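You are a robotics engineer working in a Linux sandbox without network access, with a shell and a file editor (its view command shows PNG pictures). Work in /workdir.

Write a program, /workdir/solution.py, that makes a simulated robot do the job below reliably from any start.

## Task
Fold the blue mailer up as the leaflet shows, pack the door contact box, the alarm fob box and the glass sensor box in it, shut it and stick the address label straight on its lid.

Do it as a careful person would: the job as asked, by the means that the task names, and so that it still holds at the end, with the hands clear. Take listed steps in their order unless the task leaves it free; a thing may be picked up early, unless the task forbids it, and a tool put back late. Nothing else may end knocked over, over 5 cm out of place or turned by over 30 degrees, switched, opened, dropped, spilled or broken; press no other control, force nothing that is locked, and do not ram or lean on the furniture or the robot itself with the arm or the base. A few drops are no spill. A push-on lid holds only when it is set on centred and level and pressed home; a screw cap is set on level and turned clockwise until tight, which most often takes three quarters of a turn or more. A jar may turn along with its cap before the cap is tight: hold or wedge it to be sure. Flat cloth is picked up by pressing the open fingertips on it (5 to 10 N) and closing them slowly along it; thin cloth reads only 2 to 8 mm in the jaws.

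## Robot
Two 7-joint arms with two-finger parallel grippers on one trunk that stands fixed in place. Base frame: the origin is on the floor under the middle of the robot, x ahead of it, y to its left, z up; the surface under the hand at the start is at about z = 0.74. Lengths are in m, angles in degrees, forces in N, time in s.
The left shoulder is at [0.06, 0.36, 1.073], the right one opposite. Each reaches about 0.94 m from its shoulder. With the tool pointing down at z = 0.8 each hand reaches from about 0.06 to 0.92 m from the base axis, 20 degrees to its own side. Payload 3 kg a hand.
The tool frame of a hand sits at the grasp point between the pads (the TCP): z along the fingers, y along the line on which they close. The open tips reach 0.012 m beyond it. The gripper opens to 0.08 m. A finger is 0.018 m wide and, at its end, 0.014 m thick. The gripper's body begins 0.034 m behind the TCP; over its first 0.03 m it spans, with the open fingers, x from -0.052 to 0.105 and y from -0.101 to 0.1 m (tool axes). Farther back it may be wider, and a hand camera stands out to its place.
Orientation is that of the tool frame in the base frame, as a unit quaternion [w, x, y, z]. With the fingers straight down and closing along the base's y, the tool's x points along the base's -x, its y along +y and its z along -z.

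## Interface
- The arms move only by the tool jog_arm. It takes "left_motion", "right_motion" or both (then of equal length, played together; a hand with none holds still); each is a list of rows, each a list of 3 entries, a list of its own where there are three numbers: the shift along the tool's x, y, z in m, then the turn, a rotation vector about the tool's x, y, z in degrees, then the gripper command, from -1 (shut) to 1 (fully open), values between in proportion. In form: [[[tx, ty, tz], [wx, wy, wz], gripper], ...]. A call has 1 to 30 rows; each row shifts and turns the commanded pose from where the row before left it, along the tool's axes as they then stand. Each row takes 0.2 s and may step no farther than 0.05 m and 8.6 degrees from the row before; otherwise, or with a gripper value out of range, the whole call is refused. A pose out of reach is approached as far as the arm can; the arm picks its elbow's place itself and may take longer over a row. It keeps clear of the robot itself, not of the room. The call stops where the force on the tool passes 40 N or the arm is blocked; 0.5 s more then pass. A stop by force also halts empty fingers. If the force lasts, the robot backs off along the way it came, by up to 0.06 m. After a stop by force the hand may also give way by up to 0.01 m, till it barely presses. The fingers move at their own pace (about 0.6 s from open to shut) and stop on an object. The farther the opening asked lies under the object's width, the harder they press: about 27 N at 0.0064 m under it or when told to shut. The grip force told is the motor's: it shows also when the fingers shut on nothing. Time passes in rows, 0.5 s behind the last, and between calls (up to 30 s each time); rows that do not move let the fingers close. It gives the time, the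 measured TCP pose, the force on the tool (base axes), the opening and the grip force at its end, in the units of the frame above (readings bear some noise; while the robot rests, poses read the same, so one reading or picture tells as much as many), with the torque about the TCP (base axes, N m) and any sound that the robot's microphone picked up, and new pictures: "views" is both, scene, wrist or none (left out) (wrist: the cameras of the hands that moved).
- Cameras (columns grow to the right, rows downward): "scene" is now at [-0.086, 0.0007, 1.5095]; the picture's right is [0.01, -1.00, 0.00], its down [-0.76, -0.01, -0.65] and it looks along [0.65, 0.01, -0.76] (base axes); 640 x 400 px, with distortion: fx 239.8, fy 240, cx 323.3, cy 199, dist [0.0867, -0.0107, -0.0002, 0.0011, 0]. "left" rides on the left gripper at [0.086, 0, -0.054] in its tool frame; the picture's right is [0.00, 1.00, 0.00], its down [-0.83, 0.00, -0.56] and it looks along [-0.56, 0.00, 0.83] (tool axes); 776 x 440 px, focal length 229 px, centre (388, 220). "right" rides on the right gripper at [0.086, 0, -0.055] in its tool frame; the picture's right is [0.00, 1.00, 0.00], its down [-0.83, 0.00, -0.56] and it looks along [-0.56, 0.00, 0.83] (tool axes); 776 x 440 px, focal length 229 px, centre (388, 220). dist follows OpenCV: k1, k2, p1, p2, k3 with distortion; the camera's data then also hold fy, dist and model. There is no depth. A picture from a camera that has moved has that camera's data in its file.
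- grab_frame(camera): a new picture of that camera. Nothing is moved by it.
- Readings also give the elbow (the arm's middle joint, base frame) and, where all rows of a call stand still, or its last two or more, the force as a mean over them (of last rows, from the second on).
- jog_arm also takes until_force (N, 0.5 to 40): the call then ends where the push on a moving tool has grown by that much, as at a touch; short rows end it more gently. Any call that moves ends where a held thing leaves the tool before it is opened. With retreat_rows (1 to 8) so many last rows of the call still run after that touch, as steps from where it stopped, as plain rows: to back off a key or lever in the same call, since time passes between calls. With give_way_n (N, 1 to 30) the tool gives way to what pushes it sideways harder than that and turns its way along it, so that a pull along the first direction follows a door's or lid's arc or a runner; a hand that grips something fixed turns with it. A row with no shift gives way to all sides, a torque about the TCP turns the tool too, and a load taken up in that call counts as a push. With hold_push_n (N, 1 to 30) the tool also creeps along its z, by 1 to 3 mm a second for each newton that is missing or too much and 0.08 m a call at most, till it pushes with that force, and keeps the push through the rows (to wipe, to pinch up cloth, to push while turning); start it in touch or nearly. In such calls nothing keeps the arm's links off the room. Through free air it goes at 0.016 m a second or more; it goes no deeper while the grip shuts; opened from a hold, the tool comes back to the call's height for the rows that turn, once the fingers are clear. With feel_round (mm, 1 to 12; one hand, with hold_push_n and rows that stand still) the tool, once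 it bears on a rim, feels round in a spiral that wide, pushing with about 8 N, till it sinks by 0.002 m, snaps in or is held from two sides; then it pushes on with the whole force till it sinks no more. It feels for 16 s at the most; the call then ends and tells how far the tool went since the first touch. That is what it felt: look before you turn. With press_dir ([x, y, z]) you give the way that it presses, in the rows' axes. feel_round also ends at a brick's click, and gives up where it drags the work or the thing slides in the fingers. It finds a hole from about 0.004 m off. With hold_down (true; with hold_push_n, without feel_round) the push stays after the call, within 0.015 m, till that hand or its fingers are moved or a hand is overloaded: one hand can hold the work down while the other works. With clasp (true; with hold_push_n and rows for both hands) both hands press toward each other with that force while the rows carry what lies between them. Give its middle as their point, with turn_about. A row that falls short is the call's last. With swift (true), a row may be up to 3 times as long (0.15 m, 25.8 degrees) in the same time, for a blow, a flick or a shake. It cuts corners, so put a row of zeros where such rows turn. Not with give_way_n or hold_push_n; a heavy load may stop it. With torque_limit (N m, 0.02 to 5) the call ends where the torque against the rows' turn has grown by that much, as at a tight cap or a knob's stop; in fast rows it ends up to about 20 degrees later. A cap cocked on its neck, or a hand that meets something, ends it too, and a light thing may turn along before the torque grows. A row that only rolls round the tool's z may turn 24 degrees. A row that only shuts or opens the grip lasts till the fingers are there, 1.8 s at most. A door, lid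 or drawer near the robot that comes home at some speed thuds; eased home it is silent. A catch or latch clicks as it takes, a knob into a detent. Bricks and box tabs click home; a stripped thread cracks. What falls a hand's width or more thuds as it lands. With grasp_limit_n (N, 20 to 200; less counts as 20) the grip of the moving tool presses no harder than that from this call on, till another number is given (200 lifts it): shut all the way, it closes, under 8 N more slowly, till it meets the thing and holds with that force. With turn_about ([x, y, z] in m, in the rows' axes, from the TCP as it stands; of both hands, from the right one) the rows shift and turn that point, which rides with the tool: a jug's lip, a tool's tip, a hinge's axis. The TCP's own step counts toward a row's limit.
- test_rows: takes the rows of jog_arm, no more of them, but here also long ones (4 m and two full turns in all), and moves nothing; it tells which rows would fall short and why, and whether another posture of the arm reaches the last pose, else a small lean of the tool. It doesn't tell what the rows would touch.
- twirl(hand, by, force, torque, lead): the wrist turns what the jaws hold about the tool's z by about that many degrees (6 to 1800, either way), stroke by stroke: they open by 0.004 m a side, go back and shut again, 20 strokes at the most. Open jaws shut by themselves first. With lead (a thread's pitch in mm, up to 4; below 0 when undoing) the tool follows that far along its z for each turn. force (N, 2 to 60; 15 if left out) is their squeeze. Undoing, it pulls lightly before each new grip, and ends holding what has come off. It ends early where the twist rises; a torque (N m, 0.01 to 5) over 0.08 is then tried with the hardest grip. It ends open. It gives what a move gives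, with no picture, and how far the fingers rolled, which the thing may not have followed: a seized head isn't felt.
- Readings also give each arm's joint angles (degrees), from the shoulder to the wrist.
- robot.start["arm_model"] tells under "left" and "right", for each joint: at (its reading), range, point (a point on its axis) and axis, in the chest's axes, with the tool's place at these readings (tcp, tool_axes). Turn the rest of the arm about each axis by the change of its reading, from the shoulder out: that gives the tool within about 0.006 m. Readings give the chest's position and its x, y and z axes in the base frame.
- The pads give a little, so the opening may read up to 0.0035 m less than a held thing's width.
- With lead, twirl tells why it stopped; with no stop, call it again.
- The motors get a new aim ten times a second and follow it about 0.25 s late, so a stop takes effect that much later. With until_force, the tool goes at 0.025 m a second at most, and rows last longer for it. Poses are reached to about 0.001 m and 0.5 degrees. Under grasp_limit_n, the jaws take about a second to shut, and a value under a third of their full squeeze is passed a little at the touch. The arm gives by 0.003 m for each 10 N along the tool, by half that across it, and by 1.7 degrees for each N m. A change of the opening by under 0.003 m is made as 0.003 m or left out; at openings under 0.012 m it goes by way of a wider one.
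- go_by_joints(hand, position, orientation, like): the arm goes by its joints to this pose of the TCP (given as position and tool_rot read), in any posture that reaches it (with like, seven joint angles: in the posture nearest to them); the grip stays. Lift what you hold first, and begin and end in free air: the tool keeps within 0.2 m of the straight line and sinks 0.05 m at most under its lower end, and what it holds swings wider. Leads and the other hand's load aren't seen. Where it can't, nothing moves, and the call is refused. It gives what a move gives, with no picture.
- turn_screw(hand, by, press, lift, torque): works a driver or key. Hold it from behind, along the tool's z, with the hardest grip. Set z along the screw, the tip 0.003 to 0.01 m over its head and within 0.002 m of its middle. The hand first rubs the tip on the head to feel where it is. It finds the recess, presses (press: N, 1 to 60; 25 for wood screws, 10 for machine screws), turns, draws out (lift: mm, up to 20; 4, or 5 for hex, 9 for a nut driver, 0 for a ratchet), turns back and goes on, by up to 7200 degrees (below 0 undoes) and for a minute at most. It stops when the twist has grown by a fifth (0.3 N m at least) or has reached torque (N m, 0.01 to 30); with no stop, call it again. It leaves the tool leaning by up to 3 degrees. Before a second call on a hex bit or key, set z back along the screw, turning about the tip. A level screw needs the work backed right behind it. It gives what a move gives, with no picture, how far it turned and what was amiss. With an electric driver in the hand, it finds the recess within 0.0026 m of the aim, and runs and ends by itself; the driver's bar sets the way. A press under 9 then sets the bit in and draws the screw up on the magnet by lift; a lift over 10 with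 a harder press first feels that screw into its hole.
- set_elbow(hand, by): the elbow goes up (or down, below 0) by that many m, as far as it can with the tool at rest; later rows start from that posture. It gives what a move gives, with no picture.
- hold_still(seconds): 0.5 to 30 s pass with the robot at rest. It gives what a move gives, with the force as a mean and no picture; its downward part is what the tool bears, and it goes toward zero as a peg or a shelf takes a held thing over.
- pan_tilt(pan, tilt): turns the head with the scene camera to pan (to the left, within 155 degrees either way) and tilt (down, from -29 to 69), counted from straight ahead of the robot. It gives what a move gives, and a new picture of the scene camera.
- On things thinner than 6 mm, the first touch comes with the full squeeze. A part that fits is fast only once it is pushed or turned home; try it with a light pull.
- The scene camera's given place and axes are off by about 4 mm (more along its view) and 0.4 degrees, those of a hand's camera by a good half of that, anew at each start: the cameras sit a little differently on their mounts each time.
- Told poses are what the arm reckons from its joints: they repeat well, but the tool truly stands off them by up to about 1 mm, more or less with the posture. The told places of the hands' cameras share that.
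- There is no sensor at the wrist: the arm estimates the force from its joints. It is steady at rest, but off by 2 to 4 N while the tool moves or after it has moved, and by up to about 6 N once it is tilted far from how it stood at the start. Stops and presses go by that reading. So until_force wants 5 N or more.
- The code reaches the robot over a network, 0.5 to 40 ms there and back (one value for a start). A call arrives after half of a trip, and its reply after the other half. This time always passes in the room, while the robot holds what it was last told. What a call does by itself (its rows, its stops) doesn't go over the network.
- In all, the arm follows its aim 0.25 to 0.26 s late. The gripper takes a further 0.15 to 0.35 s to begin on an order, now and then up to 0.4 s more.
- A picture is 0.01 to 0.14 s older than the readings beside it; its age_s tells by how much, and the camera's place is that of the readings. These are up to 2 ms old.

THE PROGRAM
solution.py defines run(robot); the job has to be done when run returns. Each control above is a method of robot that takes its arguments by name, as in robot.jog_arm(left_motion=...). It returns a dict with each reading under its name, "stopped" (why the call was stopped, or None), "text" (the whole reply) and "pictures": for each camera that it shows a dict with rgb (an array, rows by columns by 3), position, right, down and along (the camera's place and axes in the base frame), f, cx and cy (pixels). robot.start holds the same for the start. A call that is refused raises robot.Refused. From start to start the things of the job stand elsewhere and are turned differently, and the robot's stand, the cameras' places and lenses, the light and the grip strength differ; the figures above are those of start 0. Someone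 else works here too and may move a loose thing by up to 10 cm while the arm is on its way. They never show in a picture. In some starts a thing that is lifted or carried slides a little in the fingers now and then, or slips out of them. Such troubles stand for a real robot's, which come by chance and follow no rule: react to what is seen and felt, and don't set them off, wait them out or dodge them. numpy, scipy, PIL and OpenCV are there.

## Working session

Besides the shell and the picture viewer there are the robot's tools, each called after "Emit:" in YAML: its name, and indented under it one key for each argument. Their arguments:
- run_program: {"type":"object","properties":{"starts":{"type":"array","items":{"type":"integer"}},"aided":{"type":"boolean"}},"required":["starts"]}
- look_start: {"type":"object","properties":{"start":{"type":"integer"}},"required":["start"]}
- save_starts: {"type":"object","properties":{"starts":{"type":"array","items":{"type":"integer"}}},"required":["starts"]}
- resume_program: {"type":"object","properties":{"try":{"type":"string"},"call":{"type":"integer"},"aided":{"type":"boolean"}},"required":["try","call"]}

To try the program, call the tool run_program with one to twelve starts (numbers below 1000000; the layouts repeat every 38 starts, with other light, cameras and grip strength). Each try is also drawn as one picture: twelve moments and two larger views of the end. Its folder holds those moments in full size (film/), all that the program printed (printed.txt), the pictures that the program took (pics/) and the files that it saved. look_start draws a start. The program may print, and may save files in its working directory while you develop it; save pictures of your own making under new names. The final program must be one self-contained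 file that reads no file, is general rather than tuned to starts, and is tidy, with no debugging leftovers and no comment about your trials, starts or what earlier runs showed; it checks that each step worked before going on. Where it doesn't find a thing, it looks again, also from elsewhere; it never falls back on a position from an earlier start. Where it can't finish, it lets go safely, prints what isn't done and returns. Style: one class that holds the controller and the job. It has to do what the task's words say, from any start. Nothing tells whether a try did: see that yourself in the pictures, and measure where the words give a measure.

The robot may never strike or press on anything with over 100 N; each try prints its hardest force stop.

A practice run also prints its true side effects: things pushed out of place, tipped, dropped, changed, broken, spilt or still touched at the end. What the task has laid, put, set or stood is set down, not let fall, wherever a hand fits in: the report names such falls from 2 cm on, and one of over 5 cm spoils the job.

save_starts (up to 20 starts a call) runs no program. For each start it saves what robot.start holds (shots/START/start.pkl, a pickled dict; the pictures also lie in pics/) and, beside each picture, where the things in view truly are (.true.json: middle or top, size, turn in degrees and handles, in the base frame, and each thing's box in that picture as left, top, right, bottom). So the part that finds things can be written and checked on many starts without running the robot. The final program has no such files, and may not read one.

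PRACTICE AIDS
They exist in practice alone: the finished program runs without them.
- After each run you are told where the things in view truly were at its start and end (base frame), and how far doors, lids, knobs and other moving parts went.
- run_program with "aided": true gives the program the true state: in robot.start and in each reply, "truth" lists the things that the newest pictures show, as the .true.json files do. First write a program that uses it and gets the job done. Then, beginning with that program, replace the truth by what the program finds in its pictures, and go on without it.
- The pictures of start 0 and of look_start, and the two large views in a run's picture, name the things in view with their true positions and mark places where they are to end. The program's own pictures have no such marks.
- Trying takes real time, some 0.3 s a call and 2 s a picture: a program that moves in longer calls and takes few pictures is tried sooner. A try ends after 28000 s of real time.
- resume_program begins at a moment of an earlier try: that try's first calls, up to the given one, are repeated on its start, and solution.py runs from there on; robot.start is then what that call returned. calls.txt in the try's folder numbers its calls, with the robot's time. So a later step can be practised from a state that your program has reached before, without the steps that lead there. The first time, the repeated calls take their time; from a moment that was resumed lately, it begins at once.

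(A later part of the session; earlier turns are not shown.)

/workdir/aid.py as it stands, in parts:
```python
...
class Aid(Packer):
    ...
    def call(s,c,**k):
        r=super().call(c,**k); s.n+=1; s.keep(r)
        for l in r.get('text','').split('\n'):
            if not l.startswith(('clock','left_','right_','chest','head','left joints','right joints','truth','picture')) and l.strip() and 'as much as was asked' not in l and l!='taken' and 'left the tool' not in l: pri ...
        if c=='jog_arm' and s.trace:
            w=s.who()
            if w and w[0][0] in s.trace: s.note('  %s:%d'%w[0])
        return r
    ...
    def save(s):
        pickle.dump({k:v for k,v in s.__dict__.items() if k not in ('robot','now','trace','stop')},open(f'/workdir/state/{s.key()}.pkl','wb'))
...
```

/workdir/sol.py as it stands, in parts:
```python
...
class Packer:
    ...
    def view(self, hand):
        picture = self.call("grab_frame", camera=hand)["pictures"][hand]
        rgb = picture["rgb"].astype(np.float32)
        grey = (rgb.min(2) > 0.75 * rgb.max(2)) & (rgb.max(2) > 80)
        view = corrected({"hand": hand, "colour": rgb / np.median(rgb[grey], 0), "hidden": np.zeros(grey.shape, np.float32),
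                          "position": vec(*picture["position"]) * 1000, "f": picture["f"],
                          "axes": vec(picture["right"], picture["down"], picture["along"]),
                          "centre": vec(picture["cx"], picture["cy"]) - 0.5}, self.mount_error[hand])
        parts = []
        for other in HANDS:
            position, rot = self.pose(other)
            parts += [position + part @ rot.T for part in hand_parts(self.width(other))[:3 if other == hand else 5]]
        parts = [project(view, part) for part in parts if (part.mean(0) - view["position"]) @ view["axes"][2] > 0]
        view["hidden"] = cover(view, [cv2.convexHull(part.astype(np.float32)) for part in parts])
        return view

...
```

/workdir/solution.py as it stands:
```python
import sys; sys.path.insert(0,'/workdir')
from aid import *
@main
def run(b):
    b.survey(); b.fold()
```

Emit:
run_program:
  starts: [37]
  aided: true

```text
start 37: the program ran to its end; ended at 341 s after 128 calls; force stops 4, the hardest at 53 N; side effects: none; picture: runs/065_start37/film.png
truly, at the start (base frame, m): blue mailer middle [0.575, -0.014, 0.741], turned -118.0 degrees; door contact box middle [0.558, 0.391, 0.753], turned 24.0 degrees; blue mailer inside top [0.578, -0.016, 0.743], turned -118.0 degrees; alarm fob box middle [0.522, 0.46, 0.752], turned 27.0 degrees; glass sensor box middle [0.487, 0.53, 0.753], turned 30.0 degrees; address label middle [0.544, -0.32, 0.815], turned -125.0 degrees; yellow pick tray middle [0.522, 0.46, 0.746], turned 27.0 degrees; blue mailer right outer wall middle [0.514, -0.128, 0.741], turned to -0.0 degrees (shut 90.0, open 0.0); blue mailer right wall top middle [0.496, -0.162, 0.741], turned to 0.0 degrees (shut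 90.0, open 0.0); blue mailer right front ear middle [0.438, -0.073, 0.741], turned to -0.0 degrees (shut 90.0, open 0.0); blue mailer right inner wall middle [0.478, -0.196, 0.741], turned to 0.0 degrees (shut 90.0, open 0.0); blue mailer right back ear middle [0.602, -0.161, 0.741], turned to 0.0 degrees (shut 90.0, open 0.0); blue mailer front wall middle [0.492, 0.03, 0.741], turned to 0.0 degrees (shut 90.0, open 0.0); blue mailer back wall middle [0.658, -0.059, 0.741], turned to -0.0 degrees (shut 90.0, open 0.0); blue mailer right lid wing middle [0.689, -0.198, 0.741], turned to 0.0 degrees (shut 90.0, open 0.0); blue mailer left front ear middle [0.547, 0.132, 0.741], turned to -0.0 degrees (shut 90.0, open 0.0)
truly, at the end (base frame, m): blue mailer middle [0.495, 0.0, 0.741], turned -90.0 degrees; door contact box middle [0.558, 0.391, 0.753], turned 24.0 degrees; blue mailer inside top [0.499, 0.0, 0.743], turned -90.0 degrees; alarm fob box middle [0.522, 0.46, 0.752], turned 27.0 degrees; glass sensor box middle [0.487, 0.53, 0.753], turned 30.0 degrees; address label middle [0.544, -0.32, 0.815], turned -125.0 degrees; blue mailer right lid wing middle [0.619, -0.109, 0.85], turned to 0.1 degrees (shut 90.0, open 0.0); blue mailer left lid wing middle [0.621, 0.108, 0.849], turned to -4.0 degrees (shut 90.0, open 0.0); blue mailer tuck flap middle [0.678, 0.0, 0.917], turned to 0.1 degrees (shut 90.0, open 0.0); blue mailer left back ear middle [0.543, 0.089, 0.783], turned to 91.8 degrees (shut 90.0, open 0.0); blue mailer lid middle [0.619, 0.0, 0.85], turned to -18.6 degrees (shut 90.0, open 0.0); blue mailer right front ear middle [0.418, -0.116, 0.771], turned to -12.0 degrees (shut 90.0, open 0.0); blue mailer left front ear middle [0.418, 0.116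, 0.771], turned to -12.4 degrees (shut 90.0, open 0.0); blue mailer right back ear middle [0.572, -0.116, 0.771], turned to -12.2 degrees (shut 90.0, open 0.0); blue mailer left wall top middle [0.495, 0.168, 0.742], turned to 0.0 degrees (shut 90.0, open 0.0); blue mailer right wall top middle [0.495, -0.168, 0.741], turned to -0.0 degrees (shut 90.0, open 0.0)
truly, parts that move: blue mailer right outer wall turns from 90 (shut) to 0 (open) degrees: -0 at the start, -3.5 to 1.1 on the way, 0 at the end; blue mailer right wall top turns from 90 (shut) to 0 (open) degrees: 0 at the start, -0.1 to 1.4 on the way, -0 at the end; blue mailer right front ear turns from 90 (shut) to 0 (open) degrees: -0 at the start, -27.9 to -0 on the way, -12 at the end; blue mailer right inner wall turns from 90 (shut) to 0 (open) degrees: 0 at the start, 0 to 1.6 on the way, 0 at the end; blue mailer right back ear turns from 90 (shut) to 0 (open) degrees: 0 at the start, -38.1 to 1.1 on the way, -12.2 at the end; blue mailer front wall turns from 90 (shut) to 0 (open) degrees: 0 at the start, 0 to 147.1 on the way, 68.8 at the end; blue mailer back wall turns from 90 (shut) to 0 (open) degrees: -0 at the start, -0 to 88 on the way, 67.2 at the end; blue mailer right lid wing turns from 90 (shut) to 0 (open) degrees: 0 at the start, 0 to 0.1 on the way, 0.1 at the end
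(left hand): the force on the tool passed its limit at 48 N (the readings are from after the
Could not fold the crease front ear- at this try: stopped in row 18 (left hand): the force on the tool passed its limit at 48 N (the readings are from after the stop); the commanded pose is now the measured one
at c107 [Rb-14 F70 Lf-12] M[-4.4 -5.9 0.8] l[143.5 -87.5 48.8] f[1 -1 1] w0 r[-225.8 1.3 5.2] f[-2 1 3] w51
   ~ l.tip+/Lf 2, l.tip-/Lf -1, r.tip+/tab 3, r.tip+/Ri 1, r.tip-/tab 3, r.tip-/Ri 1 l[34,13,0,152,83,18,-47] r[17,25,1,140,-33,22,-40]
   >> 108 [('back_off', 514)] stops so far: 3, the hardest at 52 N
   >> 109 [('back_off', 515)] stops so far: 3, the hardest at 52 N
   >> 110 [('park', 477)] stops so far: 3, the hardest at 52 N
   >> 111 [('unpin', 504)] stops so far: 3, the hardest at 52 N
   >> 112 [('unpin', 505)] stops so far: 3, the hardest at 52 N
   >> 113 [('park', 477)] stops so far: 3, the hardest at 52 N
L fold c115 0.98 e[-0.3 -0.9 0.3] F72/71 Lf-14/-12
   >> 116 [('pin', 491)] stops so far: 3, the hardest at 52 N
   >> 117 [('pin', 493)] stops so far: 3, the hardest at 52 N
   >> 118 [('pin', 495)] stops so far: 3, the hardest at 52 N
   >> 120 [('fold_ear', 811)] stops so far: 4, the hardest at 53 N
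   >> 120 [('fold_ear', 811)] stopped in row 17 (left hand): the force on the tool passed its limit at 53 N (the readings are from after the
Could not fold the crease front ear- at this try: stopped in row 17 (left hand): the force on the tool passed its limit at 53 N (the readings are from after the stop); the commanded pose is now the measured one
at c120 [Rb-12] M[-0.8 -3.2 0.2] l[143.2 -86.2 48.7] f[0 0 1] w0 r[-225.4 1 5.3] f[0 1 -2] w51
   ~ l.tip+/Lf -0, l.tip-/Lf -3, r.tip+/tab 3, r.tip+/Ri 0, r.tip-/tab 3, r.tip-/Ri 0 l[36,14,-3,150,79,20,-44] r[15,26,2,139,-34,22,-40]
   >> 121 [('back_off', 514)] stops so far: 4, the hardest at 53 N
   >> 122 [('back_off', 515)] stops so far: 4, the hardest at 53 N
   >> 123 [('park', 477)] stops so far: 4, the hardest at 53 N
   >> 124 [('unpin', 504)] stops so far: 4, the hardest at 53 N
   >> 125 [('unpin', 505)] stops so far: 4, the hardest at 53 N
   >> 126 [('park', 477)] stops so far: 4, the hardest at 53 N
L fold c128 0.98 e[-0.4 -0.8 -0.1] F69/69 Lf-14/-12
TROUBLE could not fold the crease front ear- [84, 5, 700, 649, 638]
at c128 [] M[-0.4 -0.8 -0.1] l[152.8 -3.1 299.1] f[1 1 -2] w80 r[-147 -2.9 299] f[-1 0 -3] w79
   ~  l[37,-15,-18,141,26,48,-88] r[18,-14,2,140,32,49,-91]
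end 128 340
```

```bash
cd /workdir; sed -i "s/and 'left the tool' not in l:/and 'left the tool' not in l and 'stops so far' not in l and 'stopped in row' not in l:/" aid.py; grep -v 'stops so far' runs/065*/printed.txt | head -24 | cut -c1-220
```

```text
survey c7 [574 -14 -118] e[0.4 -0.8 -0.1] tray[-5 -1.5 -0.6] lab[-0.7 0.9 -0.6]
L fold c30 0.96 e[-0.2 -0.1 -0.5] F84/84 Rf-10/-12 Lf-0/-12
L make_room c39 0.99 e[-0.6 -1.1 -0.3] Lf-0/-12 at[480 10 -90]
L fold c70 0.94 e[0.7 -0 -0.2] B82/-0 L-18/-17 Rb-15/-16 Rw-2/0 Lf-0/-12 Lb-16/-16 Lw-4/-4
L fold c80 0.96 e[0.9 0.3 -0.2] B66/66 Lf-0/-12 Lb91/92
   >> 81 [('fold_ear', 811)] stopped in row 17 (left hand): the force on the tool passed its limit at 40 N (the readings are from after the
Could not fold the crease front ear- at this try: stopped in row 17 (left hand): the force on the tool passed its limit at 40 N (the readings are from after the stop); the commanded pose is now the measured one
at c81 [Rf-12 Rb-15 F84 B66 Lf-10 L-18 Lb92 Lw-4] M[-1.1 -1.7 0.8] l[143.6 -86.5 51.9] f[0 1 0] w10 r[-223.2 -2.8 5.3] f[-1 0 2] w51
   ~ r.tip+/tab 3, r.tip+/Ri 2, r.tip-/tab 3, r.tip-/Ri 2 l[27,12,7,153,82,17,-45] r[22,25,-2,140,-30,21,-42]
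L fold c89 0.94 e[-0.9 -0.3 0.4] F84/79 Lf-5/-10
   >> 94 [('fold_ear', 811)] stopped in row 18 (left hand): the force on the tool passed its limit at 52 N (the readings are from after the
Could not fold the crease front ear- at this try: stopped in row 18 (left hand): the force on the tool passed its limit at 52 N (the readings are from after the stop); the commanded pose is now the measured one
at c94 [F75] M[-1.1 -4.5 0.4] l[144.4 -86.5 47.7] f[0 -1 -1] w1 r[-224.6 1.8 4.9] f[2 0 2] w51
   ~ l.tip+/Lf 1, l.tip-/Lf 0, r.tip+/tab 3, r.tip+/Ri 2, r.tip-/tab 3, r.tip-/Ri 2 l[31,12,3,152,83,18,-46] r[19,25,0,140,-31,21,-41]
L fold c102 0.96 e[-0.3 -0.7 -0.2] F78/75 Lf-12/-10
   >> 107 [('fold_ear', 811)] stopped in row 18 (left hand): the force on the tool passed its limit at 48 N (the readings are from after the
Could not fold the crease front ear- at this try: stopped in row 18 (left hand): the force on the tool passed its limit at 48 N (the readings are from after the stop); the commanded pose is now the measured one
at c107 [Rb-14 F70 Lf-12] M[-4.4 -5.9 0.8] l[143.5 -87.5 48.8] f[1 -1 1] w0 r[-225.8 1.3 5.2] f[-2 1 3] w51
   ~ l.tip+/Lf 2, l.tip-/Lf -1, r.tip+/tab 3, r.tip+/Ri 1, r.tip-/tab 3, r.tip-/Ri 1 l[34,13,0,152,83,18,-47] r[17,25,1,140,-33,22,-40]
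L fold c115 0.98 e[-0.3 -0.9 0.3] F72/71 Lf-14/-12
   >> 120 [('fold_ear', 811)] stopped in row 17 (left hand): the force on the tool passed its limit at 53 N (the readings are from after the
Could not fold the crease front ear- at this try: stopped in row 17 (left hand): the force on the tool passed its limit at 53 N (the readings are from after the stop); the commanded pose is now the measured one
at c120 [Rb-12] M[-0.8 -3.2 0.2] l[143.2 -86.2 48.7] f[0 0 1] w0 r[-225.4 1 5.3] f[0 1 -2] w51
   ~ l.tip+/Lf -0, l.tip-/Lf -3, r.tip+/tab 3, r.tip+/Ri 0, r.tip-/tab 3, r.tip-/Ri 0 l[36,14,-3,150,79,20,-44] r[15,26,2,139,-34,22,-40]
```

```bash
cd /workdir; head -82 runs/065*/calls.txt | awk '{printf "%s | ", $0} END {print ""}' | sed 's/jog_arm/j/g; s/grab_frame/G/g; s/call //g' | cut -c1-2600; ls -l --time-style=full-iso runs/065*/pics | awk '{print $7,$9}' | sed -n '2p;10p;30p;60p;$p'; nproc; uptime
```

```text
1 2.4 s j | 2 2.4 s G | 3 2.5 s G | 4 6.1 s j | 5 7.5 s go_by_joints | 6 7.6 s G | 7 7.7 s G | 8 14.5 s j | 9 15.5 s j | 10 16.8 s j | 11 18.6 s j | 12 18.6 s G | 13 23.7 s j | 14 27.1 s j | 15 29.8 s j | 16 36.3 s j | 17 40.5 s j | 18 42.0 s j | 19 48.5 s j | 20 54.1 s j | 21 56.2 s j | 22 59.7 s hold_still | 23 66.3 s j | 24 70.3 s j | 25 72.2 s go_by_joints | 26 73.6 s j | 27 76.9 s j | 28 81.9 s j | 29 81.9 s G | 30 82.0 s G | 31 87.8 s j | 32 89.4 s j | 33 94.3 s j | 34 95.8 s j | 35 99.2 s j | 36 101.5 s j | 37 103.9 s go_by_joints | 38 103.9 s G | 39 104.1 s G | 40 108.4 s j | 41 109.8 s j | 42 111.5 s j | 43 111.5 s G | 44 117.7 s j | 45 121.4 s j | 46 124.2 s j | 47 130.8 s j | 48 133.9 s j | 49 135.4 s j | 50 141.2 s j | 51 143.3 s j | 52 144.9 s j | 53 146.3 s j | 54 148.3 s j | 55 152.0 s j | 56 156.0 s j | 57 157.3 s j | 58 159.1 s j | 59 165.6 s j |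 60 172.2 s j | 61 178.7 s j | 62 181.7 s j | 63 185.2 s hold_still | 64 191.8 s j | 65 193.9 s j | 66 195.8 s j | 67 197.6 s j | 68 201.1 s j | 69 203.3 s go_by_joints | 70 203.3 s G | 71 210.9 s j | 72 211.8 s j | 73 218.4 s j | 74 224.3 s j | 75 226.8 s hold_still | 76 231.2 s j | 77 233.5 s j | 78 237.9 s j | 79 242.2 s go_by_joints | 80 242.2 s G | 81 246.7 s j | 82 248.3 s j | 
00:00:00.000000000 000_left.json
00:00:00.000000000 003_right.json
00:00:00.000000000 107_left.json
00:00:00.000000000 161_right.png
2
 01:01:42 up 12:21,  0 users,  load average: 0.09, 0.05, 0.01
```

```bash
cd /workdir; ls runs/060*; for r in 052 053 054 055 056 057 058 059 060 061 062 063; do f=$(ls runs/$r*/*.py 2>/dev/null); echo "== $r $f"; done | head -3; grep -l "tuck" runs/*/printed.txt runs/*/*.py 2>/dev/null | tail -5; for r in runs/05[4-9]* runs/06[0-3]*; do echo "== $r: $(head -c 150 $r/printed.txt | head -1)"; done
```

```text
calls.txt
film
film.png
pics
printed.txt
solution.py
== 052 runs/052_start37/solution.py
== 053 runs/053_start37/solution.py
== 054 runs/054_start37/solution.py
runs/005_start12/printed.txt
runs/057_start37/solution.py
== runs/054_start37: pin c252 [F91 B89 L-19? Lw-4?] M[0 0 1]+0/0 r[259.9 -20.7 160.2] f[-1 0 0] w0 l[1.2 -57.6 72.3] f[-5 -2 24] w80
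== runs/055_start37: pin c252 [F91 B89 L-20 Lw-4] M[0 0 1]+0/0 r[260 -20.7 160.4] f[-1 -1 -1] w0 l[-33.5 -24.9 70.4] f[-7 -6 22] w53
== runs/056_start37: pin c283 [F91 B90 L-22 Rw80 Lw89?] M[-1 -1 1]+0/0 l[229.3 85.8 259.7] f[-1 1 -3] w62 r[-47.6 -58.3 73] f[-7 -3 24] w45
== runs/057_start37: pin c283 [F90 B90 L-22 Rw89 Lw89?] M[-1 -1 1]+0/0 l[229.8 85.7 260.2] f[-2 0 -3] w62 r[-82.2 -39.3 80.4] f[-5 -1 25] w6
== runs/058_start37: 85 c313 [F90 B91? L83 T96 Rw89 Lw89] M[0 1 1]+0/0 l[-0 -35.7 85.4] f[2 0 1] w29 r[-160.5 -24.4 169.5] f[0 -1 -3] w6
== runs/059_start37: l[141,24,-124,153,29,45,-5] r[-3,-20,19,150,8,49,10]
== runs/060_start37:    >> 329 left hand out of reach, approached as far as the arm can: row 15 (row 15: joint 1 at its end (1 is at the shoulder); short by 0.02
== runs/061_start37: l[7,33,37,88,-21,66,-36] r[-3,-20,19,150,8,49,10]
== runs/062_start37: l[7,33,37,88,-21,66,-36] r[-3,-20,19,150,8,49,10]
== runs/063_start37: above True [ 20.  16. 139.] -88.0 59 [0.841, 0.917] [ 20.2   1.1 164.2] [ 1.  0. -1.] 0.0003 91.2
```

```bash
cd /workdir; for r in 055 057 062 063; do echo "== $r"; sed -n '5,$p' runs/${r}*/solution.py | grep -v "^    def \(L\|lab\)" | cut -c1-330; done; cut -c1-170 runs/057*/printed.txt | grep -v '^   ~' | head -40
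```

```text
== 055
    b.load('packed'); b.sync(248); b.only='F B L Rw Lw T'; b.see()
    b.brace_lid(); b.note('pin',True)
    b.fold_wing(); b.see(); b.note('end',True)
    b.save('wing1')
    b.leave(b.far,0,-20,30); b.move(b.at((230,60,200),ACROSS,52),b.at((-230,0,160),ACROSS,62))
    b.side=-1; b.see(); b.brace_lid(); b.note('pin',True)
    b.fold_wing(); b.see(); b.note('end',True)
    b.save('wing2')
== 057
    b.load('wing2'); b.sync(278); b.only='F B L Rw Lw T'; b.mute('pin','bent','160','52','left','33','22','open','4','home','off','shut')
    b.leave(b.far,0,-20,30); b.move(b.at((230,86,260),ry(45)@ACROSS,60),[b.at((-34,-110,150),rz(-90)@ACROSS),b.at((-180,-90,160),rz(-90)@ACROSS)])
    b.pin_wall(40,-40,6); b.note('pin',True)
    b.move(b.at((120,130,330),ALONG,60))
    b.bend_flap(); b.see()
    lid=b.angles['lid']; start=b.angles['flap']-20
    p,r,g=b.around('flap',start,lid); b.move([(p-d*r[:,2],r,g) for d in (50,0)])
    b.move([b.around('flap',k,lid) for k in sweep(start,160,6)]); b.note('160')
    b.save('flap2')
    b.tuck(); b.see(); b.wait(5); b.note('end'); b.save('shut')
== 062
    b.load('label0'); b.sync(328); b.only='L'
    rot=rx(35)@ALONG
    def pad(y,z,g): return b.at((0,y,z),rot,g,(0,g/2*-np.sign(rot[1,1]),12))
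        r=b.call('grab_frame',camera='left'); l=b.T['address label']; print(t,'address label' in b.seen,np.round(b.axes.T@(vec(*l['centre'])*1000-b.origin)),l['size'],l['yaw'],l['tilt'],l['foot_top_z'],np.round(b.where('right'),1),np.round(b.force('right')),b.now['right_width'])
    # left camera watches from the side
    b.swing('left',b.at((-260,-100,260),rz(-50)@ACROSS,80)); print(b.q()); b.go('left',[b.at((-170,-30,160),ry(-25)@rz(-90)@ACROSS,80)])
    b.move([b.at((0,-90,170),ALONG,48),pad(-66,100,48),pad(-55,61,48),pad(-36,61,48)],step=10)
    b.move([pad(-35,70,44),pad(-30,81,36)],step=3); lab('lift')
    b.move([pad(-30,81,g) for g in (30,24,18,12,6,0,0,0)]); lab('pinch')
    b.move(pad(-24,100,0),step=3); lab('up1')
    b.move(pad(-10,130,0),step=3); lab('up2')
    b.move(pad(0,170,0),step=4); lab('up3'); b.call('grab_frame',camera='right')
    print(b.q()); b.save('label1')
== 063
    b.load('label1'); b.sync(342); b.only='L'; b.gap['right']=0
    rot=rx(35)@ALONG
    def pad(y,z,g): return b.at((20,y,z),rot,g,(0,g/2*-np.sign(rot[1,1]),12))
        r=b.call('grab_frame',camera='left'); l=b.T['address label']; print(t,'address label' in b.seen,np.round(b.axes.T@(vec(*l['centre'])*1000-b.origin)),l['yaw'],l['tilt'],l['foot_top_z'],np.round(b.where('right'),1),np.round(b.force('right')),b.now['right_width'],b.true_angles()['lid'])
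    b.see()
    b.swing('left',b.at((-220,0,260),rz(-90)@ACROSS,80)); b.go('left',[b.at((-120,0,140),ry(-25)@rz(-90)@ACROSS,80)])
    b.move([b.at((200,0,200),rot,0),pad(2,165,0)]); lab('above')
    def lay(a): return pad(45-59.5*cos(a)-16*.574,71.5+59.5*sin(a)+16*.819,0)
    b.move(lay(57),step=4); lab('57')
    b.move([lay(a) for a in sweep(57,25,4)]); lab('25')
    b.move([lay(a) for a in sweep(25,0,4)]); lab('0'); b.save('label2'); print(b.q())
    y,z=b.where('right')[1:]
    b.move([pad(y,z,g) for g in (6,12,18,24,24)]); lab('open')
    b.move([pad(y-14,z+8,24),pad(y-35,z+12,24)],step=2); lab('out')
    b.move(pad(y-40,z+70,24)); lab('up')
pin c283 [F90 B90 L-22 Rw89 Lw89?] M[-1 -1 1]+0/0 l[229.8 85.7 260.2] f[-2 0 -3] w62 r[-82.2 -39.3 80.4] f[-5 -1 25] w6
bent c293 [F90 B90 L-30 T55 Rw89 Lw89] M[0 -1 1]+0/0 l[39.3 56.5 257.9] f[0 1 0] w50 r[-81.6 -39.2 79.4] f[-3 0 25] w6
160 c296 [F90 B90 L-33 T161 Rw89 Lw89] M[0 0 1]+0/0 l[40.4 96.9 140.6] f[0 2 4] w16 r[-81.5 -38.2 79.4] f[-3 0 27] w6
== saved flap2 at call 296
52 c297 [F90 B91 L23 T134 Rw88 Lw89] M[1 -2 2]+1/0 l[26.4 8.8 141.3] f[4 7 5] w33 r[-80.8 -38.5 79.4] f[-2 1 25] w6
   >> 298 stopped in row 3 (left hand): the held thing left the tool; the commanded pose is now the measured one
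left c300 [F90 B91 L19 T140 Rw84 Lw89] M[-2 -9 1]+3/0 l[24.8 7.3 140.7] f[0 0 1] w32 r[-162.3 -39.2 169.6] f[1 -1 -4] w6
33 c301 [F90 B91 L50 T140 Rw88 Lw89] M[-1 -12 1]+2/0 l[24.9 -23.1 111.4] f[2 -1 6] w33 r[-162.3 -39.1 169.5] f[1 0 -4] w6
22 c302 [F90 B91 L60 T147 Rw89 Lw89] M[-1 -12 1]+2/0 l[24.5 -29 101.6] f[2 -2 12] w34 r[-162.3 -39.2 169.6] f[1 -1 -4] w6
open c303 [F90 B91 L60 T107 Rw89 Lw89] M[-1 -18 1]+2/0 l[24.9 -43 95.3] f[0 1 3] w62 r[-162.3 -39 169.5] f[1 0 -4] w6
4 c304 [F90 B91 L82 T97 Rw89 Lw89] M[-1 -19 1]+2/0 l[24.5 -49 76.3] f[2 0 12] w62 r[-162.4 -39.1 169.5] f[0 0 -4] w6
home c305 [F90 B91 L83 T96 Rw89 Lw89] M[-1 -20 1]+2/0 l[25 -48.9 76] f[1 0 5] w62 r[-162.2 -39 169.5] f[1 -1 -4] w6
off c307 [F90 B91 L76 T101 Rw89 Lw89] M[-1 -20 1]+2/0 l[25.4 -49.8 83.4] f[0 0 -2] w62 r[-162.3 -39 169.5] f[1 -1 -4] w6
shut c308 [F90 B91? L62 T106 Rw89 Lw89] M[-1 -20 1]+2/0 l[24.9 -49.7 163.4] f[1 -1 -1] w62 r[-162.4 -39 169.5] f[0 0 -4] w6
end c310 [F90 B91? L62 T106 Rw89 Lw89] M[0 0 1]+0/0 l[26.9 -28.6 163.5] f[1 -1 -1] w62 r[-160.5 -24.6 169.5] f[0 0 -3] w6
== saved shut at call 310
```

```bash
cd /workdir; python - <<'E'
from PIL import Image
import glob
f=sorted(glob.glob('runs/065*/pics/*.png')); print(f[:8])
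a=Image.open([x for x in f if 'right' in x][1]); b=Image.open([x for x in f if 'right' in x][2])
o=Image.new('RGB',(776,880)); o.paste(a,(0,0)); o.paste(b,(0,440)); o.save('m0.png')
E
```

```text
['runs/065_start37/pics/000_left.png', 'runs/065_start37/pics/000_right.png', 'runs/065_start37/pics/000_scene.png', 'runs/065_start37/pics/002_left.png', 'runs/065_start37/pics/003_right.png', 'runs/065_start37/pics/007_left.png', 'runs/065_start37/pics/008_right.png', 'runs/065_start37/pics/014_left.png']
```

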